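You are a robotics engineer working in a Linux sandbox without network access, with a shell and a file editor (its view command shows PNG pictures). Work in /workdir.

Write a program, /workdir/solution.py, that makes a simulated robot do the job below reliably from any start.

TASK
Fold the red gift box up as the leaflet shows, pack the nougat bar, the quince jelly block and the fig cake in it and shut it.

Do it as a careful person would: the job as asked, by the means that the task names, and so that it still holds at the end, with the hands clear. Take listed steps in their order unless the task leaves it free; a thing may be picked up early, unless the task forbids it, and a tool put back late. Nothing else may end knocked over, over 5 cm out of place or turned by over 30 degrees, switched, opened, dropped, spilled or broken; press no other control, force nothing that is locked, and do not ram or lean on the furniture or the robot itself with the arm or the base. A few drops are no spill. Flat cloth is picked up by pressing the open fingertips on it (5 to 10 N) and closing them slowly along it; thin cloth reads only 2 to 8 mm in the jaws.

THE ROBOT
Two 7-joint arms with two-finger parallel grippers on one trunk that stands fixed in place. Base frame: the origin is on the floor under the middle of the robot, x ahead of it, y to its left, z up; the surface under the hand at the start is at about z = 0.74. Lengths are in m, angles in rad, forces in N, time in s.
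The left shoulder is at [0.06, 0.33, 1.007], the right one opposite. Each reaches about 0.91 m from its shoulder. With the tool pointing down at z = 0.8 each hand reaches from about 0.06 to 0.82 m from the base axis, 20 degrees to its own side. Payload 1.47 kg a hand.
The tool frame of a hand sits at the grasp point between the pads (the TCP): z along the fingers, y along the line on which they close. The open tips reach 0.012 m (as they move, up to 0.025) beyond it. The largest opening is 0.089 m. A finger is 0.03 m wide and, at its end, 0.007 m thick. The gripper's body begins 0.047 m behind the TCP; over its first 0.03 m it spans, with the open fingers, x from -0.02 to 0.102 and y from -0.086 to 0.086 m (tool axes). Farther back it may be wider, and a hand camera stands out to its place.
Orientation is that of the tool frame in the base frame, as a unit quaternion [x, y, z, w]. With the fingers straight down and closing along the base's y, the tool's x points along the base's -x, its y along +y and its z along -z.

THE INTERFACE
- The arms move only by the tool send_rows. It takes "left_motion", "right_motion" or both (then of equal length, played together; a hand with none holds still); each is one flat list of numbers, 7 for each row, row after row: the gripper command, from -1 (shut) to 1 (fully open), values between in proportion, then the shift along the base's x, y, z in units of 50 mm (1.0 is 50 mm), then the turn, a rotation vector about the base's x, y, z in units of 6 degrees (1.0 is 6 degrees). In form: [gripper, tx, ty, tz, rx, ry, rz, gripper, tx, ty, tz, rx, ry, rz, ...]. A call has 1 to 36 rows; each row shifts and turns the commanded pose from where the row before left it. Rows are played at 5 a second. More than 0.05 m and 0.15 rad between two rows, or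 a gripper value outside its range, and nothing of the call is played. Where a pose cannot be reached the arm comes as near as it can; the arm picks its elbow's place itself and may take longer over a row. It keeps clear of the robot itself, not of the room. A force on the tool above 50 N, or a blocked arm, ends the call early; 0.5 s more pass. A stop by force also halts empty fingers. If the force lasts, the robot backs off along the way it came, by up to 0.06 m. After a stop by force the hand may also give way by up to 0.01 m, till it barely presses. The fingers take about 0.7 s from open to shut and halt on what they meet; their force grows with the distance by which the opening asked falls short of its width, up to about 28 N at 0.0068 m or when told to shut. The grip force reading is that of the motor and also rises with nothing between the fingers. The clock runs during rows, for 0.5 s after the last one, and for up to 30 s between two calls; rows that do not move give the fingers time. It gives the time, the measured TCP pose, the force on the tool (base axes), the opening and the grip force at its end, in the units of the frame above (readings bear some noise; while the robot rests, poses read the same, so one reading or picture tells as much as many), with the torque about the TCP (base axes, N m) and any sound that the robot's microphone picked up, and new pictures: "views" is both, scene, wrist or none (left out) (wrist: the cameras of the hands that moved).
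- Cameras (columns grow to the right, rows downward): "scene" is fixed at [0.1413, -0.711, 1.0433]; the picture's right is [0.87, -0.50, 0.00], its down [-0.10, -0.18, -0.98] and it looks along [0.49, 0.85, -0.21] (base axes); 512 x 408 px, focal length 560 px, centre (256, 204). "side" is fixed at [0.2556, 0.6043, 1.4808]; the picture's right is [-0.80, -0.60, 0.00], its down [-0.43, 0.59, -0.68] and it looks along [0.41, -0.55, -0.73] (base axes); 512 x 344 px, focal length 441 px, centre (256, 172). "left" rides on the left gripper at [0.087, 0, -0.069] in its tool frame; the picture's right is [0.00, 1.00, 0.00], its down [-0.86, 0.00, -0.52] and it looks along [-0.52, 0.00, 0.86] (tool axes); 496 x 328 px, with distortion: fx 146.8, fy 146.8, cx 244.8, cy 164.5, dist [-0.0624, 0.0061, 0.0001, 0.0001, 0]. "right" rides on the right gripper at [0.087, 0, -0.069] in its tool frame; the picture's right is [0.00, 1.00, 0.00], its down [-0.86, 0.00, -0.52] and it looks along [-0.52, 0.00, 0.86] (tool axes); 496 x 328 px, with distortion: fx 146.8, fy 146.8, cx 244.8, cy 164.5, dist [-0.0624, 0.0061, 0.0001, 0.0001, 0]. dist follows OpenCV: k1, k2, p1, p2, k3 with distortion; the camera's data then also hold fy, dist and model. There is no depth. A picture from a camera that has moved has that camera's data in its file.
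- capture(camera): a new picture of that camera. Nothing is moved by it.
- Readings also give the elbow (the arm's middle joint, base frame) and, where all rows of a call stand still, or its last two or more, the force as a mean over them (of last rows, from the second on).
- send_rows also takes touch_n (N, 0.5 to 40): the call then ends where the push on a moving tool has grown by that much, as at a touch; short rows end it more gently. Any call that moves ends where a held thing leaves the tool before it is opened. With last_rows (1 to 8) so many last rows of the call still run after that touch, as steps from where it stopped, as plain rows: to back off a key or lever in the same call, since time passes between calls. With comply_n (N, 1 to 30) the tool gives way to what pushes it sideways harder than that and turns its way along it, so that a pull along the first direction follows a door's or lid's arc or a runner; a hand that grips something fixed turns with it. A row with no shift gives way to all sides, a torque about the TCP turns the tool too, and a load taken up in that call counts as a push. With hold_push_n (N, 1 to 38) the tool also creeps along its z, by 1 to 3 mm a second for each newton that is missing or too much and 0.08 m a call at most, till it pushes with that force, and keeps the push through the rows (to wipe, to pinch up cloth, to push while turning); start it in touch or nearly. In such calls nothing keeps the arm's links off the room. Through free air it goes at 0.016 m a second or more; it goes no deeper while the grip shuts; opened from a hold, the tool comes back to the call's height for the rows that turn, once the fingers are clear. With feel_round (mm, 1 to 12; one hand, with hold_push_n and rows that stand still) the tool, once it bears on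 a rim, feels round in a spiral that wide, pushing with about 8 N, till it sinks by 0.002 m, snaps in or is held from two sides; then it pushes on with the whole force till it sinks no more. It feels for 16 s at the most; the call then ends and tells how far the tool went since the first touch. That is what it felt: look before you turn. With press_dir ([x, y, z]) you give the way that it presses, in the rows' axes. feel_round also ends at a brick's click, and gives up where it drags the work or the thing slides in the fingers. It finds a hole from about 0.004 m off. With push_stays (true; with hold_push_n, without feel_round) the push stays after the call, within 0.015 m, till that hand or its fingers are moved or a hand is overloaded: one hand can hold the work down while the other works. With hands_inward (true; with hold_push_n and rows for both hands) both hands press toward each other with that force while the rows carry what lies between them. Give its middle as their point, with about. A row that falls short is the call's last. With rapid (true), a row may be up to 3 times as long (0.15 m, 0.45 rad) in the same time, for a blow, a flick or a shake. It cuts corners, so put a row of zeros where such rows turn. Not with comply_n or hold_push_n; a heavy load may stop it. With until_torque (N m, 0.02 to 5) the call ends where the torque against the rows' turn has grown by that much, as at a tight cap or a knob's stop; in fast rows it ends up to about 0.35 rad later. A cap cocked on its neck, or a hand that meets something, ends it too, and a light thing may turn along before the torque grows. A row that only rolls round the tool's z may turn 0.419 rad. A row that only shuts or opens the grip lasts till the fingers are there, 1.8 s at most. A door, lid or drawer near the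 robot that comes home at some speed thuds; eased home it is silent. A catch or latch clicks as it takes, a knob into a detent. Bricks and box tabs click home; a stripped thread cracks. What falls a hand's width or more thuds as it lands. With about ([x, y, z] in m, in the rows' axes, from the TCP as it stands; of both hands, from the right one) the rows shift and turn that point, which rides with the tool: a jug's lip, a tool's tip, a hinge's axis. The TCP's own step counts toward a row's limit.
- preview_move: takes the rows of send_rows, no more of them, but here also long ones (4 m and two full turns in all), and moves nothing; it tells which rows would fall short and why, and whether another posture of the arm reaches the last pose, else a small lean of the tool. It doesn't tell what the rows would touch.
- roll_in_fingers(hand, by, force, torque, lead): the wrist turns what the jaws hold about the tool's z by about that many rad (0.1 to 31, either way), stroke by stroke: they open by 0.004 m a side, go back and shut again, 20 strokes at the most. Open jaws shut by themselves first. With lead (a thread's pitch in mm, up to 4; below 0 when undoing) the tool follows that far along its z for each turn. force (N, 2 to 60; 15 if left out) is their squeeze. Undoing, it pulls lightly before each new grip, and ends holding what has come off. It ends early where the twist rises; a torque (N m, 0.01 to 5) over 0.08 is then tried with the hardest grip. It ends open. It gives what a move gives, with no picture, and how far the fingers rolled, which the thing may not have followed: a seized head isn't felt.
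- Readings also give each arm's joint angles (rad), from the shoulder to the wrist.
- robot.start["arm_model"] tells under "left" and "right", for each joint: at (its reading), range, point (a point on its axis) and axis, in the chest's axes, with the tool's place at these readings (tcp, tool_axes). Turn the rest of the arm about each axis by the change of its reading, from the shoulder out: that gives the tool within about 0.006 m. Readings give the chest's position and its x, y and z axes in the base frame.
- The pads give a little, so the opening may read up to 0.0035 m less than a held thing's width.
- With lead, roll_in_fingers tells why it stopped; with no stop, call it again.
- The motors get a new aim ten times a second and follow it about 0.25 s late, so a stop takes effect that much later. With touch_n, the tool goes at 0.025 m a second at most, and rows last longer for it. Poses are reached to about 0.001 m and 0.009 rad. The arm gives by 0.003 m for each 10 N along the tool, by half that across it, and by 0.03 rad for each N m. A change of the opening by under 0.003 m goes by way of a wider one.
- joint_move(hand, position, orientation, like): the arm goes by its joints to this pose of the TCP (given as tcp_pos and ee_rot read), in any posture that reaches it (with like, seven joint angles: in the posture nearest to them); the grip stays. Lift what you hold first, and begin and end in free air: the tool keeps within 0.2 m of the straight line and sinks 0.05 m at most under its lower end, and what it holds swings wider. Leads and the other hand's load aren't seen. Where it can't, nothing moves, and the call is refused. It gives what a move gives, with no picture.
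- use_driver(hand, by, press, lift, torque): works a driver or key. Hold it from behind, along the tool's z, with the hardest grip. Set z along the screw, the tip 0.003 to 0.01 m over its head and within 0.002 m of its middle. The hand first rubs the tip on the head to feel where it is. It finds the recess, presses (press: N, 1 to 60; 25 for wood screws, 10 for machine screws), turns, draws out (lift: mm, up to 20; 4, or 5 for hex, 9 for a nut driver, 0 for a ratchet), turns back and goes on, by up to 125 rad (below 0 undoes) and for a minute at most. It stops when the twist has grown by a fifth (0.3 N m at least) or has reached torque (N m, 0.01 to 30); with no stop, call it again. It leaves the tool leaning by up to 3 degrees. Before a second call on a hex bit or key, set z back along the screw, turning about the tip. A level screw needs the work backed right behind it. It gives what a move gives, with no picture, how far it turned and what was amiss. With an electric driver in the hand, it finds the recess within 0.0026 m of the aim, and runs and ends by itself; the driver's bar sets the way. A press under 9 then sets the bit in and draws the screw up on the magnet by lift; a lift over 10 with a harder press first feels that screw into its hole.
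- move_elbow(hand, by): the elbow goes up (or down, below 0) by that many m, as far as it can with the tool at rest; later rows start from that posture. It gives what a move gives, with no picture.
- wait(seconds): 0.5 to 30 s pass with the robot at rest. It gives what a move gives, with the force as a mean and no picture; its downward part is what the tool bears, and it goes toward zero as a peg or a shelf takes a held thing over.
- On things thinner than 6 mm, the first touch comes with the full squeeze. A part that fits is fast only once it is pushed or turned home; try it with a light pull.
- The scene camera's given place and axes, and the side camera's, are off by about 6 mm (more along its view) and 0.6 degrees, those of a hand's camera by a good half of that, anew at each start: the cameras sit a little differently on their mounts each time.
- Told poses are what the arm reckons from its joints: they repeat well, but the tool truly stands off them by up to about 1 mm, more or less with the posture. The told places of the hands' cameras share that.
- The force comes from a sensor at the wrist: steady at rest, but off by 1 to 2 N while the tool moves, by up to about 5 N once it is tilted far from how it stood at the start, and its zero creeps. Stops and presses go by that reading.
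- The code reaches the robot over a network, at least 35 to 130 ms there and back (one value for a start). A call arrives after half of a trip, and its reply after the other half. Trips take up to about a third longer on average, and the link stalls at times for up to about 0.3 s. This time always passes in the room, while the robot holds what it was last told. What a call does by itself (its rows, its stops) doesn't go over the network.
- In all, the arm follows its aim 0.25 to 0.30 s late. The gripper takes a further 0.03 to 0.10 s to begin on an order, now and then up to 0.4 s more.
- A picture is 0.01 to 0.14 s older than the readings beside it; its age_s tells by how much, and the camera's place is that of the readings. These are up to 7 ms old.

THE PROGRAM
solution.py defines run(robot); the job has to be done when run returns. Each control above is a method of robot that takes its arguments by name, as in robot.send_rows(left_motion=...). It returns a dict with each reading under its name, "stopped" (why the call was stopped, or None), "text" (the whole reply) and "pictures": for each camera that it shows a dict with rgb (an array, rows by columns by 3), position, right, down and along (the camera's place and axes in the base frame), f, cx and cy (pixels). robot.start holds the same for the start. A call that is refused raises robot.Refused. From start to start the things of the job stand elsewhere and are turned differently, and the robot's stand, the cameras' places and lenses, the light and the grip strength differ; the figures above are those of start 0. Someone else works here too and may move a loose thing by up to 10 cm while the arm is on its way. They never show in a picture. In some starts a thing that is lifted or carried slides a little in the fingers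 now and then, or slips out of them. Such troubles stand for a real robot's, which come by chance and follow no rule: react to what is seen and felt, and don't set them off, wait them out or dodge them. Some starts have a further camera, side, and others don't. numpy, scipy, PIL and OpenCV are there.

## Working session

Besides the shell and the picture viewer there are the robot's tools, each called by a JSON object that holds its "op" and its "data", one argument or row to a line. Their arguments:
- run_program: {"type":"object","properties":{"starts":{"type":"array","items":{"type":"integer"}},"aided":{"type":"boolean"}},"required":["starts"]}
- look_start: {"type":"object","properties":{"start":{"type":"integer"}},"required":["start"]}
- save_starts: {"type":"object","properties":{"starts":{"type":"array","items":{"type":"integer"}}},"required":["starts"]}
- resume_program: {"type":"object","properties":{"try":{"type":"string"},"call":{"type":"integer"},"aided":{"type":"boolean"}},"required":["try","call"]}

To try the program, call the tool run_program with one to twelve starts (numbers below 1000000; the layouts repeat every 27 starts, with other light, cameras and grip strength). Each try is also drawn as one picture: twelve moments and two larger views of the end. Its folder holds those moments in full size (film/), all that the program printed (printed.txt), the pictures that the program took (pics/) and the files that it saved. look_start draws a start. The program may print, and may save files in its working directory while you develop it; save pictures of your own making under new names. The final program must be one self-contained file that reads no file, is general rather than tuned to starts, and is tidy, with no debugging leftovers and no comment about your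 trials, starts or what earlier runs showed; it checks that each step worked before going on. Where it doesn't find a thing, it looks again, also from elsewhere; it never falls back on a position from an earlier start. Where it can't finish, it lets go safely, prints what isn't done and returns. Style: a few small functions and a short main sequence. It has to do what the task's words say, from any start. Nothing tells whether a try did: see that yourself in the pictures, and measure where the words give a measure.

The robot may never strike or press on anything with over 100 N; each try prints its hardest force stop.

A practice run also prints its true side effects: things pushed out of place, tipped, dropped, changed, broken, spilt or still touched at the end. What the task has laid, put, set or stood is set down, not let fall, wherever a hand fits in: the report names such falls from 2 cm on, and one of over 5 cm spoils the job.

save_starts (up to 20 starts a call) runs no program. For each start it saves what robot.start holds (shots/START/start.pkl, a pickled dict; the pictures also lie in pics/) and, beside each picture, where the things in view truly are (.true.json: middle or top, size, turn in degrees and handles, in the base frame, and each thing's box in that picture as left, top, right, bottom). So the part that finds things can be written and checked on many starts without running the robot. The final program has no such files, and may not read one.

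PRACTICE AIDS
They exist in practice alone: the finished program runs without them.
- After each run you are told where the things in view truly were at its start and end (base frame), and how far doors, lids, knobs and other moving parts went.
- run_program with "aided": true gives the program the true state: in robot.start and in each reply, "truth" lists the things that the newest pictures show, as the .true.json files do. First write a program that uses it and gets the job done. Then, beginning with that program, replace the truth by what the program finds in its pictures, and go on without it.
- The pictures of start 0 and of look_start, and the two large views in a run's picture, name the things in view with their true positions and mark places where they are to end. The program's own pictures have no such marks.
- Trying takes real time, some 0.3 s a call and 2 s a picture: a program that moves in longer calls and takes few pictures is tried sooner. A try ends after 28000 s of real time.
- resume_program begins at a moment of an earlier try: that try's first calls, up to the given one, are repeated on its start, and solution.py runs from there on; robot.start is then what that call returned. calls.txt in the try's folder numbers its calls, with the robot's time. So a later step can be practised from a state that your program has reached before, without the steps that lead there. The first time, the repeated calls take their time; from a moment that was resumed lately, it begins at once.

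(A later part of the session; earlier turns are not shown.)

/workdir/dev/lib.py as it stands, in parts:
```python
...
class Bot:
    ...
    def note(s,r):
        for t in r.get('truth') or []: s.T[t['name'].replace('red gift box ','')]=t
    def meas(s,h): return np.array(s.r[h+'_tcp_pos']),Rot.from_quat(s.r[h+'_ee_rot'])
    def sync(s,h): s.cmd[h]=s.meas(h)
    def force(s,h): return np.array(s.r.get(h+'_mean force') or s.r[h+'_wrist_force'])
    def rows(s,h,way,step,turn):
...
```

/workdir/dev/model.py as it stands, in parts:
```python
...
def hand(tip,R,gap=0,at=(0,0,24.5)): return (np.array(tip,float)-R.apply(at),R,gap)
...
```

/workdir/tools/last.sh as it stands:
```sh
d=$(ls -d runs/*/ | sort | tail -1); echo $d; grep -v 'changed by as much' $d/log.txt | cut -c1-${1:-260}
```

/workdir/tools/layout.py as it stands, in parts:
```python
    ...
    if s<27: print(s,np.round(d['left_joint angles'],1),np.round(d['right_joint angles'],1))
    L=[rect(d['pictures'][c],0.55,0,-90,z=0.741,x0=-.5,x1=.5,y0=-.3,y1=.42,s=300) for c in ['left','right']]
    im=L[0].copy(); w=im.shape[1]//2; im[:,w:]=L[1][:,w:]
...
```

```bash
mkdir -p /workdir/src; cd /workdir; cat > src/core.py <<'E'
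import numpy as np
from scipy.spatial.transform import Rotation as Rot

TABLE = 740.0
CARD = 3.0
TIP = 24.5
OPEN = 88.9
POSTURE = [0.7, -0.3, -0.3, 2.1, -0.1, 1.3, -2.6]


def sd(a):
    return np.sin(np.radians(a))


def cd(a):
    return np.cos(np.radians(a))


def spin(a):
    return np.array([[cd(a), -sd(a)], [sd(a), cd(a)]])


def wrap(a, period=360):
    return (a + period / 2) % period - period / 2


def attitude(pose):
    """A pose is TCP x, y, z, the hand's lean along x and y, and the camera's bearing."""
    lx, ly, bearing = pose[3:]
    return Rot.from_rotvec([-ly, lx, 0], degrees=True) * Rot.from_euler('xz', [180, bearing], degrees=True)


def tip_reach(gap):
    """How far the fingertips stand out beyond the TCP at this opening."""
    return TIP - 54.4 + np.sqrt(55 ** 2 - (gap / 2 - 8.2) ** 2)


class Frame:
    """A place on the table; with side -1 its x axis is mirrored, so that +x is the left hand's side."""

    def __init__(self, x, y, yaw, side=1):
        self.origin, self.yaw, self.side = np.array([x, y, TABLE]), yaw, side
        self.axes = np.eye(3)
        self.axes[:2, :2] = spin(yaw) * [side, 1]

    def of(self, hand):
        return Frame(*self.origin[:2], self.yaw, hand.side)

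    def point(self, q):
        return self.origin + np.asarray(q, float) @ self.axes.T

    def local(self, p):
        return (p - self.origin) @ self.axes

    def pose(self, q, lean=(0, 0), turn=0, at=(0, 0, TIP)):
        """The pose that puts the tool's point `at` on q; turn swings the camera from the front inward."""
        pose = np.r_[0, 0, 0, self.axes[:2, :2] @ lean, self.yaw + 270 - self.side * turn]
        pose[:3] = self.point(q) - attitude(pose).apply(np.multiply(at, [1, self.side, 1]))
        return pose


class Hand:
    def __init__(self, rig, name, side):
        self.rig, self.name, self.side = rig, name, side
        self.gap = self.read('finger_gap') * 1000
        self.pose = np.r_[0, 0, 0, 0, 0, 180 - side * 150]
        self.sync()

    def read(self, key):
        return np.array(self.rig.reply[f'{self.name}_{key}'])

    def measured(self):
        rot = Rot.from_quat(self.read('ee_rot'))
        up = -rot.apply([0, 0, 1])
        lean = up[:2] / max(np.hypot(*up[:2]), 1e-9) * np.degrees(np.arccos(np.clip(up[2], -1, 1)))
        x = (Rot.from_rotvec([lean[1], -lean[0], 0], degrees=True) * rot).apply([1, 0, 0])
        bearing = self.pose[5] + wrap(np.degrees(np.arctan2(x[1], x[0])) - self.pose[5])
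        return np.r_[self.read('tcp_pos') * 1000, lean, bearing]

    def sync(self):
        self.pose = self.measured()

    def where(self, frame, at=(0, 0, TIP)):
        pose = self.measured()
        return frame.local(pose[:3] + attitude(pose).apply(np.multiply(at, [1, frame.side, 1])))

    def steps(self, way, step, turn):
        poses = [self.pose]
        for pose in way:
            d = pose - poses[-1]
            n = max(np.linalg.norm(d[:3]) / step, (np.hypot(*d[3:5]) + abs(d[5])) / turn, 1e-3)
            poses += list(np.linspace(poses[-1], pose, int(np.ceil(n - 1e-6)) + 1)[1:])
        return poses

    def rows(self, poses):
        grip = float(np.clip(2 * self.gap / OPEN - 1, -1, 1))
        return [[grip, *((b - a)[:3] / 50), *((attitude(b) * attitude(a).inv()).as_rotvec(degrees=True) / 6)]
                for a, b in zip(poses, poses[1:])]

    def go(self, *way, gap=None, step=30, turn=8, rest=0, **options):
        """Moves through the poses; False if the robot stopped on the way."""
        self.gap = self.gap if gap is None else gap
        poses = self.steps(way, step, turn)
        rows = self.rows(poses + poses[-1:] * rest)
        for i in range(0, len(rows), 36):
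            if not self.rig.send({self.name + '_motion': rows[i:i + 36]}, **options):
                self.sync()
                return False
        self.pose = poses[-1]
        if 'hold_push_n' in options:
            self.sync()
        return True

    def fly(self, *way, **options):
        """Moves through free air and takes out what the arm is left short."""
        done = self.go(*way, **options)
        self.sync()
        if done and np.linalg.norm((self.pose - way[-1])[:3]) > 0.5:
            done = self.go(way[-1])
        return done

    def touch(self, pose, force=2, step=1.0):
        """Creeps toward the pose; True if something was met."""
        return not self.go(pose, touch_n=force, step=step)

    def shifted(self, d):
        return self.pose + np.r_[d, 0, 0, 0]


class Rig:
    def __init__(self, robot):
        self.robot, self.reply = robot, robot.start
        self.left, self.right = Hand(self, 'left', -1), Hand(self, 'right', 1)
        self.left.other, self.right.other = self.right, self.left
        self.hands = self.left, self.right

    def send(self, motions, **options):
        flat = {k: [float(v) for row in rows for v in row] for k, rows in motions.items()}
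        self.reply = self.robot.send_rows(**flat, **options)
        return not self.reply['stopped']

    def picture(self, camera):
        return self.robot.capture(camera=camera)['pictures'][camera]
E
cat > dev/aid.py <<'E'
# development helpers: truth in place of vision, logging
import sys; sys.path.insert(0,'/workdir/src')
import builtins, core, pickle, os
from core import *
_log=open('log.txt','w')
def print(*a):
    builtins.print(*[np.round(x,1).tolist() if isinstance(x,np.ndarray) else (round(float(x),1) if isinstance(x,(float,np.floating)) else x) for x in a],file=_log,flush=True)
SHORT={'front wall':'front','back wall':'back','lid':'lid','tuck flap':'tuck'}
for S in('left','right'):
    for k,v in {'front ear':'fe','back ear':'be','lid wing':'wing','outer wall':'out','wall top':'top','inner wall':'in'}.items(): SHORT[f'{S} {k}']=S[0]+v
class Dev(Rig):
    def __init__(s,robot):
        super().__init__(robot); s.T={}; s.n=0; s.note(robot.start)
    def note(s,r):
        for t in r.get('truth') or []:
            n=t['name'].replace('red gift box ',''); s.T[SHORT.get(n,n)]=t; s.fresh=getattr(s,'fresh',set())|{SHORT.get(n,n)}
    def send(s,motions,**o):
        ok=super().send(motions,**o); s.n+=1; s.note(s.reply)
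        st=s.reply['stopped']
        if st and 'as much as was asked' not in st: print('  STOP',s.n,st[:140])
        extra=[l for l in s.reply['text'].split('\n') if any(w in l for w in('short','sound','click','thud','heard','crack','reach'))]
        if extra: print('  NOTE',s.n,[l[:200] for l in extra])
        return ok
    def picture(s,c):
        r=s.robot.capture(camera=c); s.n+=1; s.note(r); return r['pictures'][c]
    def truth(s,*cams,tag=''):
        s.fresh=set()
        for c in cams or ('scene',): s.picture(c)
        t=s.T['red gift box']; yaw=t['yaw']
        for n in('lout','rout','front','back'):
            if n in s.fresh and False: pass
        s.box=Frame(t['centre'][0]*1000,t['centre'][1]*1000,yaw)
        print(f"[{s.n}] {tag} box{'' if 'red gift box' in s.fresh else '(old)'} {t['centre']} {yaw} t{t['tilt']} |",' '.join(f"{n}={v['now']:.0f}{'' if n in s.fresh else '?'}" for n,v in sorted(s.T.items()) if 'now' in v and abs(v['now'])>=1))
        return s.box
    def ang(s,n): return s.T[n]['now']
def F(h): return h.read('wrist_force')
E
cat > solution.py <<'E'
import sys; sys.path.insert(0,'/workdir/dev')
from aid import *
def hold(hand,box,x,y,lean,force=25,turn=0):
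    f=box.of(hand); drop=6*sd(abs(lean[0]))+15*sd(abs(lean[1]))
    hand.fly(f.pose((x,y,120),lean,turn),f.pose((x,y,CARD+drop+6),lean,turn),gap=0)
    hand.touch(f.pose((x,y,drop-3),lean,turn),3,1.5)
    hand.go(rest=4,hold_push_n=force,push_stays=True,press_dir=[0,0,-1]); print('hold',hand.where(f),F(hand))
def run(robot):
    r=Dev(robot); box=r.truth('left','right')
    w=r.left; h=w.other
    for a in r.hands: a.go(np.r_[450,-a.side*220,1000,0,0,180])
    hold(h,box,35,-15,(30,-8))
    box=r.truth('left'); f=box.of(w)
    # sail
    g=OPEN; at=(0,-g/2,tip_reach(g)); lean=(0,4)
    P=lambda y,z: f.pose((35,y,z),lean,270,at)
    w.fly(P(200,200),P(261,60),P(261,5),gap=g); print(w.where(f,at),w.read('joint angles'))
    w.touch(P(261,-4)); z0=w.where(f,at)[2]; print('table',w.where(f,at))
    w.go(P(259,z0+0.8)); w.touch(P(248,z0+0.8),1.5); e=w.where(f,at); print('edge',e,F(w))
    y0=e[1]-208.5
    A=lambda a: P(y0+(rad(a))*cd(a),z0+0.8+rad(a)*sd(a))
    rad=lambda a: 208.5-np.interp(a,[0,45,75,120],[2,7,28,32])
    w.go(A(0),rest=2); print(F(w),w.where(f,at))
    a0=0
    for a in(5,15,30,50,75,95,110):
        w.go(*[A(k) for k in np.linspace(a0,a,6)[1:]],step=8); a0=a
        print(a,F(w),w.where(f,at)); r.truth('left','scene')
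        if r.ang('back')<1: return
    w.go(*[A(k) for k in(100,90,80,70,60)],w.shifted([100,0,80]),step=10); r.truth('left','scene')
E
```

```text
(no output)
```

{"op": "run_program", "data": {
  "starts": [9],
  "aided": true
}}

```text
start 9: the program ran to its end; ended at 34 s after 24 calls; force stops 0; side effects: gift box is still touched; picture: runs/011_start9/film.png
truly, at the start (base frame, m): red gift box middle [0.486, 0.082, 0.741], turned -84.0 degrees; nougat bar middle [0.393, -0.123, 0.748], turned 56.0 degrees; red gift box inside top [0.49, 0.082, 0.743], turned -84.0 degrees; quince jelly block middle [0.729, -0.168, 0.748], turned -45.0 degrees; fig cake middle [0.667, 0.328, 0.748], turned -143.0 degrees; cross head middle [0.525, 0.445, 0.753], turned 135.0 degrees; red gift box left inner wall middle [0.466, 0.265, 0.741], turned to -0.0 degrees (shut 90.0, open 0.0); red gift box left wall top middle [0.469, 0.231, 0.741], turned to -0.0 degrees (shut 90.0, open 0.0); red gift box left back ear middle [0.551, 0.19, 0.741], turned to 0.0 degrees (shut 90.0, open 0.0); red gift box left outer wall middle [0.473, 0.196, 0.741], turned to -0.0 degrees (shut 90.0, open 0.0); red gift box left lid wing middle [0.628, 0.193, 0.741], turned to 0.0 degrees (shut 90.0, open 0.0); cross head middle [0.605, 0.51, 0.753], turned 110.0 degrees; bell cover middle [0.695, 0.44, 0.752], turned 90.0 degrees; finial nut middle [0.5, 0.53, 0.756], turned 90.0 degrees; red gift box right front ear middle [0.421, -0.026, 0.741], turned to -0.0 degrees (shut 90.0, open 0.0); red gift box left front ear middle [0.399, 0.173, 0.741], turned to -0.0 degrees (shut 90.0, open 0.0)
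truly, at the end (base frame, m): red gift box middle [0.486, 0.083, 0.741], turned -84.0 degrees; nougat bar middle [0.393, -0.123, 0.748], turned 56.0 degrees; red gift box inside top [0.49, 0.084, 0.743], turned -84.0 degrees; quince jelly block middle [0.729, -0.168, 0.748], turned -45.0 degrees; fig cake middle [0.667, 0.328, 0.748], turned -143.0 degrees; red gift box right outer wall middle [0.499, -0.031, 0.742], turned to 0.1 degrees (shut 90.0, open 0.0); red gift box front wall middle [0.409, 0.075, 0.742], turned to 0.2 degrees (shut 90.0, open 0.0); red gift box right front ear middle [0.421, -0.025, 0.742], turned to 0.1 degrees (shut 90.0, open 0.0); red gift box right wall top middle [0.503, -0.066, 0.742], turned to -0.0 degrees (shut 90.0, open 0.0); red gift box back wall middle [0.564, 0.092, 0.742], turned to -0.0 degrees (shut 90.0, open 0.0); red gift box right back ear middle [0.573, -0.008, 0.741], turned to 0.0 degrees (shut 90.0, open 0.0); red gift box lid middle [0.64, 0.101, 0.742], turned to 1.1 degrees (shut 90.0, open 0.0); red gift box tuck flap middle [0.712, 0.109, 0.744], turned to 0.5 degrees (shut 90.0, open 0.0); red gift box left lid wing middle [0.628, 0.195, 0.742], turned to -0.1 degrees (shut 90.0, open 0.0); red gift box right inner wall middle [0.507, -0.099, 0.742], turned to -0.0 degrees (shut 90.0, open 0.0); red gift box left front ear middle [0.399, 0.174, 0.742], turned to 0.0 degrees (shut 90.0, open 0.0)
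truly, parts that move: red gift box left inner wall turns from 90 (shut) to 0 (open) degrees: -0 at the start, -0 to -0 on the way, -0 at the end; red gift box left wall top turns from 90 (shut) to 0 (open) degrees: -0 at the start, -0 to -0 on the way, -0 at the end; red gift box left back ear turns from 90 (shut) to 0 (open) degrees: 0 at the start, 0 to 0 on the way, 0 at the end; red gift box left outer wall turns from 90 (shut) to 0 (open) degrees: -0 at the start, -0 to -0 on the way, 0 at the end; red gift box left lid wing turns from 90 (shut) to 0 (open) degrees: 0 at the start, -0.1 to 0 on the way, -0.1 at the end; red gift box right front ear turns from 90 (shut) to 0 (open) degrees: -0 at the start, -0 to 0.1 on the way, 0.1 at the end; red gift box left front ear turns from 90 (shut) to 0 (open) degrees: -0 at the start, -0 to -0 on the way, 0 at the end; red gift box front wall turns from 90 (shut) to 0 (open) degrees: 0 at the start, 0 to 0.2 on the way, 0.2 at the end
```

```bash
cd /workdir; sh tools/last.sh
```

```text
runs/011_start9/
[2]  box [0.486, 0.082, 0.741] -84.0 t0 | 
hold [34.8, -14.2, 4.9] [-3.2, -8.1, 24.5]
[8]  box [0.486, 0.082, 0.741] -84.0 t0 | 
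[34.5, 261.0, 5.2] [0.8, 1.3, -1.1, 1.1, 1.1, 1.4, 1.5]
table [34.4, 261.0, 1.1]
edge [35.4, 255.8, 1.5] [1.5, 0.3, 0.1]
[5.3, 0.5, -0.4] [36.0, 255.6, 2.8]
5 [3.4, 1.0, -0.5] [36.0, 254.6, 19.8]
[18]  box [0.486, 0.083, 0.741] -84.0 t0 | back=3 lid=3
15 [3.4, 1.0, -0.1] [35.9, 247.2, 55.8]
[21]  box [0.486, 0.083, 0.741] -84.0 t0 | back=8 lid=9 tuck=4
30 [-0.3, -0.1, -0.1] [34.9, 223.1, 103.2]
[24]  box [0.486, 0.083, 0.741] -84.0 t0 | lid=1
```

```bash
cd /workdir
cat > solution.py <<'E'
import sys; sys.path.insert(0,'/workdir/dev')
from aid import *
def hold(hand,box,x,y,lean,force=25,turn=0):
    f=box.of(hand); drop=6*sd(abs(lean[0]))+15*sd(abs(lean[1]))
    hand.fly(f.pose((x,y,120),lean,turn),f.pose((x,y,CARD+drop+6),lean,turn),gap=0)
    hand.touch(f.pose((x,y,drop-3),lean,turn),3,1.5)
    hand.go(rest=4,hold_push_n=force,push_stays=True,press_dir=[0,0,-1]); print('hold',hand.where(f),F(hand))
def run(robot):
    r=Dev(robot); box=r.truth('left','right')
    w=r.left; h=w.other
    for a in r.hands: a.go(np.r_[450,-a.side*220,1000,0,0,180])
    hold(h,box,20,-15,(30,-8))
    box=r.truth('left'); f=box.of(w)
    g=OPEN; at=(-15,-g/2,tip_reach(g)); lean=(0,3); X=78
    P=lambda y,z: f.pose((X,y,z),lean,285,at)
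    w.fly(P(150,200),P(197,60),P(197,5),gap=g); print(w.where(f,at),w.read('joint angles'))
    w.touch(P(197,-4)); z0=w.where(f,at)[2]; print('table',w.where(f,at))
    w.go(P(195,z0+0.3)); w.touch(P(183,z0+0.3),1.5); e=w.where(f,at); print('edge',e,F(w))
    R=e[1]-46.5
    A=lambda a,s: P(46.5+(R-s)*cd(a),z0+0.3+(R-s)*sd(a))
    s=lambda a: 2.5+3*min(1,a/38)**2
    w.go(A(0,2.5),rest=1); print(F(w),w.where(f,at))
    a0=0
    for a in(30,45,60):
        w.go(*[A(k,s(k)) for k in np.linspace(a0,a,7)[1:]],step=20); a0=a
        print(a,F(w),w.where(f,at)); r.truth('left')
        if r.ang('back')<1: return
    w.go(A(50,5),A(40,3),A(30,-3),A(25,-8),step=10); r.truth('left','scene')
    # face contact
    a=r.ang('back')+r.ang('lid')*.55
    w.go(P(46.5+R*cd(a)+5,R*sd(a)-18),step=10); w.touch(P(46.5+R*cd(a)-8,R*sd(a)-18),1); print('face',w.where(f,at))
    B=lambda k: P(46.5+(R-4)*cd(k),(R-4)*sd(k)-15)
    a0=a
    for a in(45,70,90,105):
        w.go(*[B(k) for k in np.linspace(a0,a,7)[1:]],step=20); a0=a
        print(a,F(w),w.where(f,at)); r.truth('left')
    w.go(*[B(k) for k in(95,85,75,65,55)],step=15); r.truth('left','scene')
E
```

```text
(no output)
```

{"op": "run_program", "data": {
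  "starts": [9],
  "aided": true
}}

```text
start 9: the program ran to its end; ended at 50 s after 38 calls; force stops 0; side effects: gift box is still touched; picture: runs/012_start9/film.png
truly, at the start (base frame, m): red gift box middle [0.486, 0.082, 0.741], turned -84.0 degrees; nougat bar middle [0.393, -0.123, 0.748], turned 56.0 degrees; red gift box inside top [0.49, 0.082, 0.743], turned -84.0 degrees; quince jelly block middle [0.729, -0.168, 0.748], turned -45.0 degrees; fig cake middle [0.667, 0.328, 0.748], turned -143.0 degrees; cross head middle [0.525, 0.445, 0.753], turned 135.0 degrees; red gift box left inner wall middle [0.466, 0.265, 0.741], turned to -0.0 degrees (shut 90.0, open 0.0); red gift box left wall top middle [0.469, 0.231, 0.741], turned to -0.0 degrees (shut 90.0, open 0.0); red gift box left back ear middle [0.551, 0.19, 0.741], turned to 0.0 degrees (shut 90.0, open 0.0); red gift box left outer wall middle [0.473, 0.196, 0.741], turned to -0.0 degrees (shut 90.0, open 0.0); red gift box left lid wing middle [0.628, 0.193, 0.741], turned to 0.0 degrees (shut 90.0, open 0.0); cross head middle [0.605, 0.51, 0.753], turned 110.0 degrees; bell cover middle [0.695, 0.44, 0.752], turned 90.0 degrees; finial nut middle [0.5, 0.53, 0.756], turned 90.0 degrees; red gift box right front ear middle [0.421, -0.026, 0.741], turned to -0.0 degrees (shut 90.0, open 0.0); red gift box left front ear middle [0.399, 0.173, 0.741], turned to -0.0 degrees (shut 90.0, open 0.0)
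truly, at the end (base frame, m): red gift box middle [0.486, 0.084, 0.741], turned -83.0 degrees; nougat bar middle [0.393, -0.123, 0.748], turned 56.0 degrees; red gift box inside top [0.49, 0.085, 0.743], turned -83.0 degrees; quince jelly block middle [0.729, -0.168, 0.748], turned -45.0 degrees; fig cake middle [0.667, 0.328, 0.748], turned -143.0 degrees; red gift box front wall middle [0.409, 0.075, 0.742], turned to 0.1 degrees (shut 90.0, open 0.0); red gift box right outer wall middle [0.501, -0.03, 0.742], turned to 0.0 degrees (shut 90.0, open 0.0); red gift box right front ear middle [0.423, -0.025, 0.742], turned to 0.1 degrees (shut 90.0, open 0.0); red gift box back wall middle [0.564, 0.094, 0.742], turned to 0.1 degrees (shut 90.0, open 0.0); red gift box left back ear middle [0.55, 0.193, 0.742], turned to 0.1 degrees (shut 90.0, open 0.0); red gift box right back ear middle [0.575, -0.006, 0.742], turned to 0.1 degrees (shut 90.0, open 0.0); red gift box right wall top middle [0.505, -0.065, 0.742], turned to -0.0 degrees (shut 90.0, open 0.0); red gift box left lid wing middle [0.626, 0.197, 0.751], turned to 1.0 degrees (shut 90.0, open 0.0); red gift box left outer wall middle [0.472, 0.198, 0.742], turned to 0.2 degrees (shut 90.0, open 0.0); red gift box left front ear middle [0.398, 0.174, 0.742], turned to 0.0 degrees (shut 90.0, open 0.0); red gift box lid middle [0.639, 0.103, 0.751], turned to 11.3 degrees (shut 90.0, open 0.0)
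truly, parts that move: red gift box left inner wall turns from 90 (shut) to 0 (open) degrees: -0 at the start, -0 to -0 on the way, -0 at the end; red gift box left wall top turns from 90 (shut) to 0 (open) degrees: -0 at the start, -0 to -0 on the way, -0 at the end; red gift box left back ear turns from 90 (shut) to 0 (open) degrees: 0 at the start, 0 to 0.1 on the way, 0.1 at the end; red gift box left outer wall turns from 90 (shut) to 0 (open) degrees: -0 at the start, -0 to 0.2 on the way, 0.2 at the end; red gift box left lid wing turns from 90 (shut) to 0 (open) degrees: 0 at the start, 0 to 1.1 on the way, 1 at the end; red gift box right front ear turns from 90 (shut) to 0 (open) degrees: -0 at the start, -0 to 0.1 on the way, 0.1 at the end; red gift box left front ear turns from 90 (shut) to 0 (open) degrees: -0 at the start, -0 to -0 on the way, 0 at the end; red gift box front wall turns from 90 (shut) to 0 (open) degrees: 0 at the start, 0 to 0.1 on the way, 0.1 at the end
```

```bash
cd /workdir; sh tools/last.sh
```

```text
runs/012_start9/
[2]  box [0.486, 0.082, 0.741] -84.0 t0 | 
hold [19.5, -14.4, 5.1] [-6.2, -6.9, 25.0]
[9]  box [0.486, 0.082, 0.741] -84.0 t0 | 
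[78.5, 196.7, 5.3] [1.0, 1.1, -1.0, 1.6, 1.0, 1.2, 1.6]
table [77.9, 196.6, 0.8]
edge [78.6, 191.7, 0.9] [1.4, 0.2, -0.2]
[3.7, 1.4, -0.2] [78.4, 191.4, 2.3]
30 [0.1, -0.3, -0.2] [77.8, 168.9, 72.1]
[18]  box [0.487, 0.083, 0.741] -84.0 t0 | back=2 lwing=1
45 [-0.1, 0.0, -0.4] [77.9, 145.7, 100.8]
[20]  box [0.487, 0.083, 0.741] -84.0 t0 | back=2 lwing=1
60 [-0.3, 0.0, 0.0] [78.0, 116.6, 122.5]
[22]  box [0.487, 0.083, 0.741] -84.0 t0 | back=2 lwing=1
[25]  box [0.487, 0.083, 0.741] -84.0 t0 | back=2 lwing=1
face [79.4, 200.4, -0.7]
45 [-0.5, 0.1, -0.7] [78.5, 145.0, 83.2]
[29]  box [0.486, 0.084, 0.741] -83.0 t0 | lid=11 lwing=1
70 [-0.3, -0.1, -0.2] [78.4, 93.8, 116.5]
[31]  box [0.486, 0.084, 0.741] -83.0 t0 | lid=11? lwing=1?
90 [-0.3, 0.4, -0.1] [78.2, 45.5, 125.1]
[33]  box [0.486, 0.084, 0.741] -83.0 t0 | lid=11? lwing=1?
105 [-0.3, 0.0, -0.4] [78.1, 8.9, 120.3]
[35]  box [0.486, 0.084, 0.741] -83.0 t0 | lid=11? lwing=1?
[38]  box [0.486, 0.084, 0.741] -83.0 t0 | lid=11 lwing=1
```

```bash
cd /workdir; cat > solution.py <<'E'
import sys; sys.path.insert(0,'/workdir/dev')
from aid import *
def hold(hand,box,x,y,lean,force=30,turn=0):
    f=box.of(hand); drop=6*sd(abs(lean[0]))+15*sd(abs(lean[1]))
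    hand.fly(f.pose((x,y,120),lean,turn),f.pose((x,y,CARD+drop+6),lean,turn),gap=0)
    hand.touch(f.pose((x,y,drop-3),lean,turn),3,1.5)
    hand.go(rest=4,hold_push_n=force,push_stays=True,press_dir=[0,0,-1]); print('hold',hand.where(f),F(hand))
def run(robot):
    r=Dev(robot); box=r.truth('left','right')
    w=r.left; h=w.other
    for a in r.hands: a.go(np.r_[450,-a.side*220,1000,0,0,180])
    hold(h,box,20,-15,(30,-8))
    box=r.truth('left'); f=box.of(w)
    g=OPEN; at=(0,-g/2,tip_reach(g)); lean=(0,3); X=25
    P=lambda y,z,x=X: f.pose((x,y,z),lean,270,at)
    w.fly(P(200,200),P(261,60),P(261,5),gap=g); print(w.where(f,at),w.read('joint angles'))
    w.touch(P(261,-4)); z0=w.where(f,at)[2]; print('table',w.where(f,at))
    w.go(P(259,z0+0.3)); w.touch(P(248,z0+0.3),1.5); e=w.where(f,at); print('edge',e,F(w))
    N=10
    def d(a): return [float(v) for v in f.axes@[0,-cd(a),-sd(a)]]
    w.go(rest=4,hold_push_n=N,press_dir=d(8),push_stays=True); print(w.where(f,at),F(w)@f.axes)
    for a0,a in[(0,12),(12,30),(30,50)]:
        w.go(*[w.shifted(f.axes@[0,56*(cd(k)-cd(a0)),56*(sd(k)-sd(a0))]) for k in np.linspace(a0,a,6)[1:]],hold_push_n=N,press_dir=d((a+a0)/2),push_stays=True)
        print(a,w.where(f,at),F(w)@f.axes); r.truth('left')
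    p=w.where(f,at)
    w.go(P(p[1]+14,p[2]-6),P(p[1]+24,p[2]-16),step=5); w.sync(); box=r.truth('left','scene'); f=box.of(w)
    a=r.ang('tuck')
    if a<10: return
    ey=199+56*cd(a)+1.5*sd(a); ez=1.5+56*sd(a)-1.5*cd(a)
    w.fly(P(ey+6,3)); w.touch(P(ey-6,3),1); e=w.where(f,at); print('face',e,ey,ez)
    R=np.hypot(ey-46.5,ez); a0=np.degrees(np.arctan2(ez,ey-46.5))
    B=lambda k: P(e[1]-ey+46.5+(R-s(k))*cd(k),(R-s(k))*sd(k)+3-ez+np.interp(k,[a0,50,90],[0,5,-5]))
    s=lambda k: np.interp(k,[a0,20,45],[0.5,4,11])
    for a in(15,25,35,50,70,90,110):
        w.go(*[B(k) for k in np.linspace(a0,a,5)[1:]],step=20); a0=a
        print(a,F(w)@f.axes,w.where(f,at)); r.truth('left','scene')
        if r.ang('back')<1: return
    w.go(*[B(k) for k in(100,90,80,70,60)],step=15); r.truth('left','scene')
E
cat > /tmp/fric.py <<'E'
E
```

```text
(no output)
```

{"op": "run_program", "data": {
  "starts": [9],
  "aided": true
}}

```text
start 9: the program ran to its end; ended at 52 s after 51 calls; force stops 0; side effects: gift box is still touched; gift box flap is still touched; picture: runs/013_start9/film.png
truly, at the start (base frame, m): red gift box middle [0.486, 0.082, 0.741], turned -84.0 degrees; nougat bar middle [0.393, -0.123, 0.748], turned 56.0 degrees; red gift box inside top [0.49, 0.082, 0.743], turned -84.0 degrees; quince jelly block middle [0.729, -0.168, 0.748], turned -45.0 degrees; fig cake middle [0.667, 0.328, 0.748], turned -143.0 degrees; cross head middle [0.525, 0.445, 0.753], turned 135.0 degrees; red gift box left inner wall middle [0.466, 0.265, 0.741], turned to -0.0 degrees (shut 90.0, open 0.0); red gift box left wall top middle [0.469, 0.231, 0.741], turned to -0.0 degrees (shut 90.0, open 0.0); red gift box left back ear middle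 [0.551, 0.19, 0.741], turned to 0.0 degrees (shut 90.0, open 0.0); red gift box left outer wall middle [0.473, 0.196, 0.741], turned to -0.0 degrees (shut 90.0, open 0.0); red gift box left lid wing middle [0.628, 0.193, 0.741], turned to 0.0 degrees (shut 90.0, open 0.0); cross head middle [0.605, 0.51, 0.753], turned 110.0 degrees; bell cover middle [0.695, 0.44, 0.752], turned 90.0 degrees; finial nut middle [0.5, 0.53, 0.756], turned 90.0 degrees; red gift box right front ear middle [0.421, -0.026, 0.741], turned to -0.0 degrees (shut 90.0, open 0.0); red gift box left front ear middle [0.399, 0.173, 0.741], turned to -0.0 degrees (shut 90.0, open 0.0)
truly, at the end (base frame, m): red gift box middle [0.487, 0.085, 0.741], turned -83.0 degrees; nougat bar middle [0.393, -0.123, 0.748], turned 56.0 degrees; red gift box inside top [0.491, 0.085, 0.743], turned -83.0 degrees; quince jelly block middle [0.729, -0.168, 0.748], turned -45.0 degrees; fig cake middle [0.667, 0.328, 0.748], turned -143.0 degrees; red gift box tuck flap middle [0.625, 0.101, 0.894], turned to 18.9 degrees (shut 90.0, open 0.0); red gift box front wall middle [0.41, 0.075, 0.742], turned to 0.1 degrees (shut 90.0, open 0.0); red gift box lid middle [0.596, 0.098, 0.829], turned to 8.4 degrees (shut 90.0, open 0.0); red gift box right outer wall middle [0.501, -0.03, 0.742], turned to 0.1 degrees (shut 90.0, open 0.0); red gift box back wall middle [0.553, 0.093, 0.766], turned to 50.6 degrees (shut 90.0, open 0.0); red gift box right front ear middle [0.423, -0.024, 0.742], turned to 0.1 degrees (shut 90.0, open 0.0); red gift box right back ear middle [0.564, -0.007, 0.765], turned to 0.0 degrees (shut 90.0, open 0.0); red gift box left lid wing middle [0.584, 0.192, 0.828], turned to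 0.0 degrees (shut 90.0, open 0.0); red gift box right wall top middle [0.505, -0.064, 0.742], turned to -0.0 degrees (shut 90.0, open 0.0); red gift box right lid wing middle [0.607, 0.004, 0.828], turned to -1.4 degrees (shut 90.0, open 0.0); red gift box left front ear middle [0.399, 0.175, 0.742], turned to 0.0 degrees (shut 90.0, open 0.0)
truly, parts that move: red gift box left inner wall turns from 90 (shut) to 0 (open) degrees: -0 at the start, -0 to -0 on the way, -0 at the end; red gift box left wall top turns from 90 (shut) to 0 (open) degrees: -0 at the start, -0 to -0 on the way, -0 at the end; red gift box left back ear turns from 90 (shut) to 0 (open) degrees: 0 at the start, 0 to 0 on the way, -0 at the end; red gift box left outer wall turns from 90 (shut) to 0 (open) degrees: -0 at the start, -0 to -0 on the way, 0 at the end; red gift box left lid wing turns from 90 (shut) to 0 (open) degrees: 0 at the start, 0 to 0 on the way, 0 at the end; red gift box right front ear turns from 90 (shut) to 0 (open) degrees: -0 at the start, -0 to 0.1 on the way, 0.1 at the end; red gift box left front ear turns from 90 (shut) to 0 (open) degrees: -0 at the start, -0 to -0 on the way, 0 at the end; red gift box front wall turns from 90 (shut) to 0 (open) degrees: 0 at the start, 0 to 0.1 on the way, 0.1 at the end
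```

```bash
cd /workdir; sh tools/last.sh
```

```text
runs/013_start9/
[2]  box [0.486, 0.082, 0.741] -84.0 t0 | 
hold [19.3, -14.3, 5.1] [-8.0, -9.1, 31.5]
[9]  box [0.487, 0.083, 0.741] -84.0 t0 | 
[23.9, 261.5, 5.2] [0.8, 1.3, -1.1, 1.1, 1.1, 1.4, 1.5]
table [24.1, 260.8, 0.9]
edge [24.6, 255.9, 1.2] [1.5, 0.4, 0.2]
[25.2, 255.4, 2.7] [-1.0, 10.1, 0.1]
12 [25.7, 254.4, 14.9] [-1.2, 10.2, 0.5]
[18]  box [0.487, 0.084, 0.741] -83.0 t0 | lid=4 tuck=3
30 [26.9, 250.7, 32.5] [0.1, 12.5, 1.6]
[20]  box [0.487, 0.084, 0.741] -83.0 t0 | lid=8 tuck=10
50 [26.6, 237.6, 47.7] [0.7, 6.3, 1.8]
[22]  box [0.487, 0.084, 0.741] -83.0 t0 | lid=4 tuck=40
[25]  box [0.487, 0.084, 0.741] -83.0 t0 | tuck=15
face [25.3, 253.6, 3.4] 253.5 14.3
15 [0.4, 2.2, -0.1] [24.9, 244.6, 42.4]
[30]  box [0.487, 0.084, 0.741] -83.0 t0 | back=5 lid=6 tuck=23
25 [0.9, 2.1, -0.1] [24.8, 230.4, 75.3]
[33]  box [0.487, 0.084, 0.741] -83.0 t0 | back=11 lid=11 tuck=27
35 [-0.2, 2.8, 0.3] [24.9, 210.0, 105.1]
[36]  box [0.487, 0.084, 0.741] -83.0 t0 | back=17 lid=15 tuck=31
50 [-0.1, 1.1, -0.2] [24.4, 172.7, 144.1]
[39]  box [0.487, 0.084, 0.741] -83.0 t0 | back=30 lid=19 tuck=29
70 [0.2, 1.1, 0.8] [24.5, 113.3, 174.3]
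[42]  box [0.487, 0.084, 0.741] -83.0 t0 | back=50 lid=20 tuck=28
90 [-0.4, 1.0, 0.8] [24.7, 46.6, 180.7]
[45]  box [0.487, 0.084, 0.741] -83.0 t0 | back=74 lid=19 tuck=24
110 [-1.5, 3.5, 2.4] [24.6, -19.5, 170.2]
[48]  box [0.487, 0.084, 0.741] -83.0 t0 | back=91 lid=18 rwing=-8 tuck=40
[51]  box [0.487, 0.085, 0.741] -83.0 t0 | back=51 lid=8 rwing=-1 tuck=19
```

```bash
cd /workdir; sed -n 20,32p runs/013_start9/calls.txt | cut -c1-150; cat > solution.py <<'E'
import sys; sys.path.insert(0,'/workdir/dev')
from aid import *
def run(robot):
    r=Dev(robot); w=r.left; h=w.other
    h.go(rest=2,hold_push_n=30,push_stays=True,press_dir=[0,0,-1])
    box=r.truth('left'); f=box.of(w)
    at=(0,-6,TIP)
    P=lambda y,z,lean=(0,0): f.pose((25,y,z),lean,270,at)
    w.fly(w.shifted([0,0,70])); w.fly(P(258,80,(0,-6)),gap=0); w.fly(P(258,4,(0,-6)))
    def A(a):
        if a<=90: return P(199+56*cd(a)+1.5*sd(a),max(4,1.5+56*sd(a)-16),(0,-6*max(0,1-a/60)))
        return P(199+44*cd(a)+1.5*sd(a),1.5+44*sd(a)-1.5*cd(a))
    rest=15
    for top in(60,90,110,130,150,165,175):
        w.go(*[A(k) for k in np.linspace(rest,top,10)],step=10,rest=3); Fo=w.read('mean force')@f.axes; r.truth('left',tag=f'top {top} F={Fo.round(1)} M={(56 if top<=90 else 44)*(Fo[1]*sd(top)-Fo[2]*cd(top))/1000:.3f}')
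        if top==110:
            robot.wait(seconds=20); print(w.read('mean force')@f.axes, np.array(robot.wait(seconds=1)['left_mean force'])@f.axes)
        w.go(*[A(k) for k in np.linspace(top,max(20,rest-5),10)],step=10,rest=2); r.truth('left',tag='rest'); rest=r.ang('tuck')
    robot.wait(seconds=30); r.truth('left',tag='later')
E
```

```text
20 30.9 s capture
21 32.5 s send_rows
22 32.5 s capture
23 34.5 s send_rows
24 34.5 s capture
25 34.6 s capture
26 35.6 s send_rows
27 37.9 s send_rows
28 39.3 s send_rows
29 39.4 s capture
30 39.4 s capture
31 40.8 s send_rows
32 40.8 s capture
```

{"op": "resume_program", "data": {
  "try": "013_start9",
  "call": 25,
  "aided": true
}}

```text
start 9: the program ran to its end; ended at 153 s after 40 calls; force stops 0; side effects: gift box is still touched; gift box flap is still touched; picture: runs/014_start9/film.png
truly, at the start (base frame, m): red gift box middle [0.486, 0.082, 0.741], turned -84.0 degrees; nougat bar middle [0.393, -0.123, 0.748], turned 56.0 degrees; red gift box inside top [0.49, 0.082, 0.743], turned -84.0 degrees; quince jelly block middle [0.729, -0.168, 0.748], turned -45.0 degrees; fig cake middle [0.667, 0.328, 0.748], turned -143.0 degrees; cross head middle [0.525, 0.445, 0.753], turned 135.0 degrees; red gift box left inner wall middle [0.466, 0.265, 0.741], turned to -0.0 degrees (shut 90.0, open 0.0); red gift box left wall top middle [0.469, 0.231, 0.741], turned to -0.0 degrees (shut 90.0, open 0.0); red gift box left back ear middle [0.551, 0.19, 0.741], turned to 0.0 degrees (shut 90.0, open 0.0); red gift box left outer wall middle [0.473, 0.196, 0.741], turned to -0.0 degrees (shut 90.0, open 0.0); red gift box left lid wing middle [0.628, 0.193, 0.741], turned to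 0.0 degrees (shut 90.0, open 0.0); cross head middle [0.605, 0.51, 0.753], turned 110.0 degrees; bell cover middle [0.695, 0.44, 0.752], turned 90.0 degrees; finial nut middle [0.5, 0.53, 0.756], turned 90.0 degrees; red gift box right front ear middle [0.421, -0.026, 0.741], turned to -0.0 degrees (shut 90.0, open 0.0); red gift box left front ear middle [0.399, 0.173, 0.741], turned to -0.0 degrees (shut 90.0, open 0.0)
truly, at the end (base frame, m): red gift box middle [0.489, 0.086, 0.741], turned -83.0 degrees; nougat bar middle [0.393, -0.123, 0.748], turned 56.0 degrees; red gift box inside top [0.493, 0.086, 0.743], turned -83.0 degrees; quince jelly block middle [0.729, -0.168, 0.748], turned -45.0 degrees; fig cake middle [0.667, 0.328, 0.748], turned -143.0 degrees; red gift box tuck flap middle [0.714, 0.112, 0.743], turned to 2.9 degrees (shut 90.0, open 0.0); red gift box front wall middle [0.411, 0.077, 0.742], turned to 0.1 degrees (shut 90.0, open 0.0); red gift box right outer wall middle [0.502, -0.028, 0.742], turned to 0.1 degrees (shut 90.0, open 0.0); red gift box right front ear middle [0.424, -0.023, 0.742], turned to 0.1 degrees (shut 90.0, open 0.0); red gift box lid middle [0.642, 0.104, 0.742], turned to -0.5 degrees (shut 90.0, open 0.0); red gift box back wall middle [0.566, 0.095, 0.742], turned to 0.3 degrees (shut 90.0, open 0.0); red gift box left lid wing middle [0.63, 0.198, 0.742], turned to 0.0 degrees (shut 90.0, open 0.0); red gift box right back ear middle [0.576, -0.005, 0.742], turned to 0.0 degrees (shut 90.0, open 0.0); red gift box right wall top middle [0.506, -0.063, 0.742], turned to -0.0 degrees (shut 90.0, open 0.0); red gift box left front ear middle [0.401, 0.176, 0.742], turned to 0.0 degrees (shut 90.0, open 0.0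); red gift box right lid wing middle [0.652, 0.01, 0.742], turned to -0.0 degrees (shut 90.0, open 0.0)
truly, parts that move: red gift box left inner wall turns from 90 (shut) to 0 (open) degrees: -0 at the start, -0 to -0 on the way, -0 at the end; red gift box left wall top turns from 90 (shut) to 0 (open) degrees: -0 at the start, -0 to -0 on the way, -0 at the end; red gift box left back ear turns from 90 (shut) to 0 (open) degrees: 0 at the start, 0 to 0 on the way, -0 at the end; red gift box left outer wall turns from 90 (shut) to 0 (open) degrees: -0 at the start, -0 to -0 on the way, 0 at the end; red gift box left lid wing turns from 90 (shut) to 0 (open) degrees: 0 at the start, 0 to 0 on the way, 0 at the end; red gift box right front ear turns from 90 (shut) to 0 (open) degrees: -0 at the start, -0 to 0.1 on the way, 0.1 at the end; red gift box left front ear turns from 90 (shut) to 0 (open) degrees: -0 at the start, -0 to -0 on the way, 0 at the end; red gift box front wall turns from 90 (shut) to 0 (open) degrees: 0 at the start, 0 to 0.1 on the way, 0.1 at the end
```

```bash
cd /workdir; sh tools/last.sh
```

```text
runs/014_start9/
[2]  box [0.487, 0.084, 0.741] -83.0 t0 | tuck=15
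[10] top 60 F=[ 0.  -0.2 -0.3] M=-0.003 box [0.487, 0.084, 0.741] -83.0 t0 | tuck=9
[12] rest box [0.487, 0.084, 0.741] -83.0 t0 | tuck=2
[14] top 90 F=[ 0.2 -0.2 -0. ] M=-0.012 box [0.487, 0.085, 0.741] -83.0 t0 | tuck=8
[16] rest box [0.487, 0.085, 0.741] -83.0 t0 | tuck=2
[18] top 110 F=[-0.  -0.3 -0. ] M=-0.012 box [0.487, 0.085, 0.741] -83.0 t0 | tuck=8
[-0.0, -0.3, -0.0] [-0.2, -0.4, -0.1]
[20] rest box [0.488, 0.085, 0.741] -83.0 t0 | tuck=2
[22] top 130 F=[-0.2 -0.3 -0.1] M=-0.012 box [0.488, 0.085, 0.741] -83.0 t0 | tuck=8
[24] rest box [0.488, 0.085, 0.741] -83.0 t0 | tuck=2
[26] top 150 F=[ 0.  -0.2 -0.4] M=-0.018 box [0.488, 0.085, 0.741] -83.0 t0 | tuck=8
[28] rest box [0.488, 0.085, 0.741] -83.0 t0 | tuck=2
[30] top 165 F=[-0.2 -0.3 -0.2] M=-0.011 box [0.488, 0.085, 0.741] -83.0 t0 | tuck=8
[32] rest box [0.488, 0.086, 0.741] -83.0 t0 | tuck=2
[34] top 175 F=[-0.3 -0.2 -0.3] M=-0.015 box [0.488, 0.086, 0.741] -83.0 t0 | tuck=8
[36] rest box [0.488, 0.086, 0.741] -83.0 t0 | tuck=3
[37] later box [0.489, 0.086, 0.741] -83.0 t0 | tuck=3
```

```bash
cd /workdir; cat > solution.py <<'E'
import sys; sys.path.insert(0,'/workdir/dev')
from aid import *
def hold(hand,box,x,y,lean,force=30,turn=0):
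    f=box.of(hand); drop=6*sd(abs(lean[0]))+15*sd(abs(lean[1]))
    hand.fly(f.pose((x,y,120),lean,turn),f.pose((x,y,CARD+drop+6),lean,turn),gap=0)
    hand.touch(f.pose((x,y,drop-3),lean,turn),3,1.5)
    hand.go(rest=4,hold_push_n=force,push_stays=True,press_dir=[0,0,-1]); print('hold',hand.where(f),F(hand))
def run(robot):
    r=Dev(robot); box=r.truth('left','right')
    w=r.left; h=w.other
    for a in r.hands: a.go(np.r_[450,-a.side*220,1000,0,0,180])
    hold(h,box,30,30,(35,0))
    box=r.truth('left'); f=box.of(w)
    g=OPEN; at=(0,g/2,tip_reach(g)); lean=(0,-3); X=35; L=62.2
    P=lambda y,z,x=X: f.pose((x,y,z),lean,270,at)
    w.fly(P(-115,200),P(-115,60),P(-115,5),gap=g); print(w.where(f,at),w.read('joint angles'))
    w.touch(P(-115,-3)); z0=w.where(f,at)[2]; print('table',w.where(f,at))
    w.go(P(-113,z0+0.3)); w.touch(P(-102,z0+0.3),1.5); e=w.where(f,at); print('edge',e,F(w))
    N=11
    def d(a): return [float(v) for v in f.axes@[0,cd(a),-sd(a)]]
    w.go(rest=4,hold_push_n=N,press_dir=d(3),push_stays=True); print(w.where(f,at),F(w)@f.axes)
    for a0,a in[(0,12),(12,30),(30,50)]:
        w.go(*[w.shifted(f.axes@[0,-L*(cd(k)-cd(a0)),L*(sd(k)-sd(a0))]) for k in np.linspace(a0,a,6)[1:]],hold_push_n=N,press_dir=d((a+a0)/2),push_stays=True)
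        print(a,w.where(f,at),F(w)@f.axes); r.truth('left')
    p=w.where(f,at)
    w.go(P(p[1]-14,p[2]-6),P(p[1]-26,p[2]-16),step=5); w.sync(); box=r.truth('left','scene'); f=box.of(w)
    rest=r.ang('front')
    if rest<10: return
    def A(a):
        if a<=90: return P(-46.5-L*cd(a)-1.5*sd(a),max(3,1.5+L*sd(a)-16))
        return P(-46.5-48*cd(a)-1.5*sd(a),1.5+48*sd(a)-1.5*cd(a))
    w.fly(A(0)+np.r_[f.axes@[0,-4,0],0,0,0])
    for top in(60,90,110,130,150,165):
        w.go(*[A(k) for k in np.linspace(rest,top,12)],step=10,rest=3); Fo=w.read('mean force')@f.axes; r.truth('left','scene',tag=f'top {top} F={Fo.round(1)} M={(L if top<=90 else 48)*(-Fo[1]*sd(top)-Fo[2]*cd(top))/1000:.3f}')
        if top==110:
            robot.wait(seconds=20); print(np.array(robot.wait(seconds=1)['left_mean force'])@f.axes)
        w.go(*[A(k) for k in np.linspace(top,max(10,rest-8),12)],step=10,rest=2); r.truth('left','scene',tag='rest'); rest=r.ang('front')
    robot.wait(seconds=30); r.truth('left',tag='later')
E
```

```text
(no output)
```

{"op": "run_program", "data": {
  "starts": [9],
  "aided": true
}}

```text
start 9: the program ran to its end; ended at 133 s after 67 calls; force stops 0; side effects: gift box is still touched; picture: runs/015_start9/film.png
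truly, at the start (base frame, m): red gift box middle [0.486, 0.082, 0.741], turned -84.0 degrees; nougat bar middle [0.393, -0.123, 0.748], turned 56.0 degrees; red gift box inside top [0.49, 0.082, 0.743], turned -84.0 degrees; quince jelly block middle [0.729, -0.168, 0.748], turned -45.0 degrees; fig cake middle [0.667, 0.328, 0.748], turned -143.0 degrees; cross head middle [0.525, 0.445, 0.753], turned 135.0 degrees; red gift box left inner wall middle [0.466, 0.265, 0.741], turned to -0.0 degrees (shut 90.0, open 0.0); red gift box left wall top middle [0.469, 0.231, 0.741], turned to -0.0 degrees (shut 90.0, open 0.0); red gift box left back ear middle [0.551, 0.19, 0.741], turned to 0.0 degrees (shut 90.0, open 0.0); red gift box left outer wall middle [0.473, 0.196, 0.741], turned to -0.0 degrees (shut 90.0, open 0.0); red gift box left lid wing middle [0.628, 0.193, 0.741], turned to 0.0 degrees (shut 90.0, open 0.0); cross head middle [0.605, 0.51, 0.753], turned 110.0 degrees; bell cover middle [0.695, 0.44, 0.752], turned 90.0 degrees; finial nut middle [0.5, 0.53, 0.756], turned 90.0 degrees; red gift box right front ear middle [0.421, -0.026, 0.741], turned to -0.0 degrees (shut 90.0, open 0.0); red gift box left front ear middle [0.399, 0.173, 0.741], turned to -0.0 degrees (shut 90.0, open 0.0)
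truly, at the end (base frame, m): red gift box middle [0.494, 0.086, 0.741], turned -86.0 degrees; nougat bar middle [0.393, -0.123, 0.748], turned 56.0 degrees; red gift box inside top [0.498, 0.086, 0.743], turned -86.0 degrees; quince jelly block middle [0.729, -0.168, 0.748], turned -45.0 degrees; fig cake middle [0.667, 0.328, 0.748], turned -143.0 degrees; red gift box front wall middle [0.445, 0.082, 0.773], turned to 85.1 degrees (shut 90.0, open 0.0); red gift box back wall middle [0.572, 0.092, 0.742], turned to 0.1 degrees (shut 90.0, open 0.0); red gift box right back ear middle [0.578, -0.008, 0.742], turned to 0.1 degrees (shut 90.0, open 0.0); red gift box left front ear middle [0.427, 0.178, 0.77], turned to -30.3 degrees (shut 90.0, open 0.0); red gift box right outer wall middle [0.503, -0.029, 0.742], turned to 0.1 degrees (shut 90.0, open 0.0); red gift box left outer wall middle [0.485, 0.201, 0.742], turned to 0.1 degrees (shut 90.0, open 0.0); red gift box right front ear middle [0.443, -0.016, 0.77], turned to -30.3 degrees (shut 90.0, open 0.0); red gift box right wall top middle [0.506, -0.064, 0.742], turned to -0.0 degrees (shut 90.0, open 0.0); red gift box left wall top middle [0.482, 0.235, 0.742], turned to -0.0 degrees (shut 90.0, open 0.0); red gift box lid middle [0.648, 0.098, 0.742], turned to -0.1 degrees (shut 90.0, open 0.0); red gift box left back ear middle [0.562, 0.192, 0.742], turned to 0.0 degrees (shut 90.0, open 0.0)
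truly, parts that move: red gift box left inner wall turns from 90 (shut) to 0 (open) degrees: -0 at the start, -0 to -0 on the way, -0 at the end; red gift box left wall top turns from 90 (shut) to 0 (open) degrees: -0 at the start, -0 to -0 on the way, -0 at the end; red gift box left back ear turns from 90 (shut) to 0 (open) degrees: 0 at the start, 0 to 0 on the way, 0 at the end; red gift box left outer wall turns from 90 (shut) to 0 (open) degrees: -0 at the start, -0 to 0.4 on the way, 0.1 at the end; red gift box left lid wing turns from 90 (shut) to 0 (open) degrees: 0 at the start, 0 to 0 on the way, 0 at the end; red gift box right front ear turns from 90 (shut) to 0 (open) degrees: -0 at the start, -57.1 to -0 on the way, -30.3 at the end; red gift box left front ear turns from 90 (shut) to 0 (open) degrees: -0 at the start, -57.1 to -0 on the way, -30.3 at the end; red gift box front wall turns from 90 (shut) to 0 (open) degrees: 0 at the start, 0 to 155.4 on the way, 85.1 at the end
```

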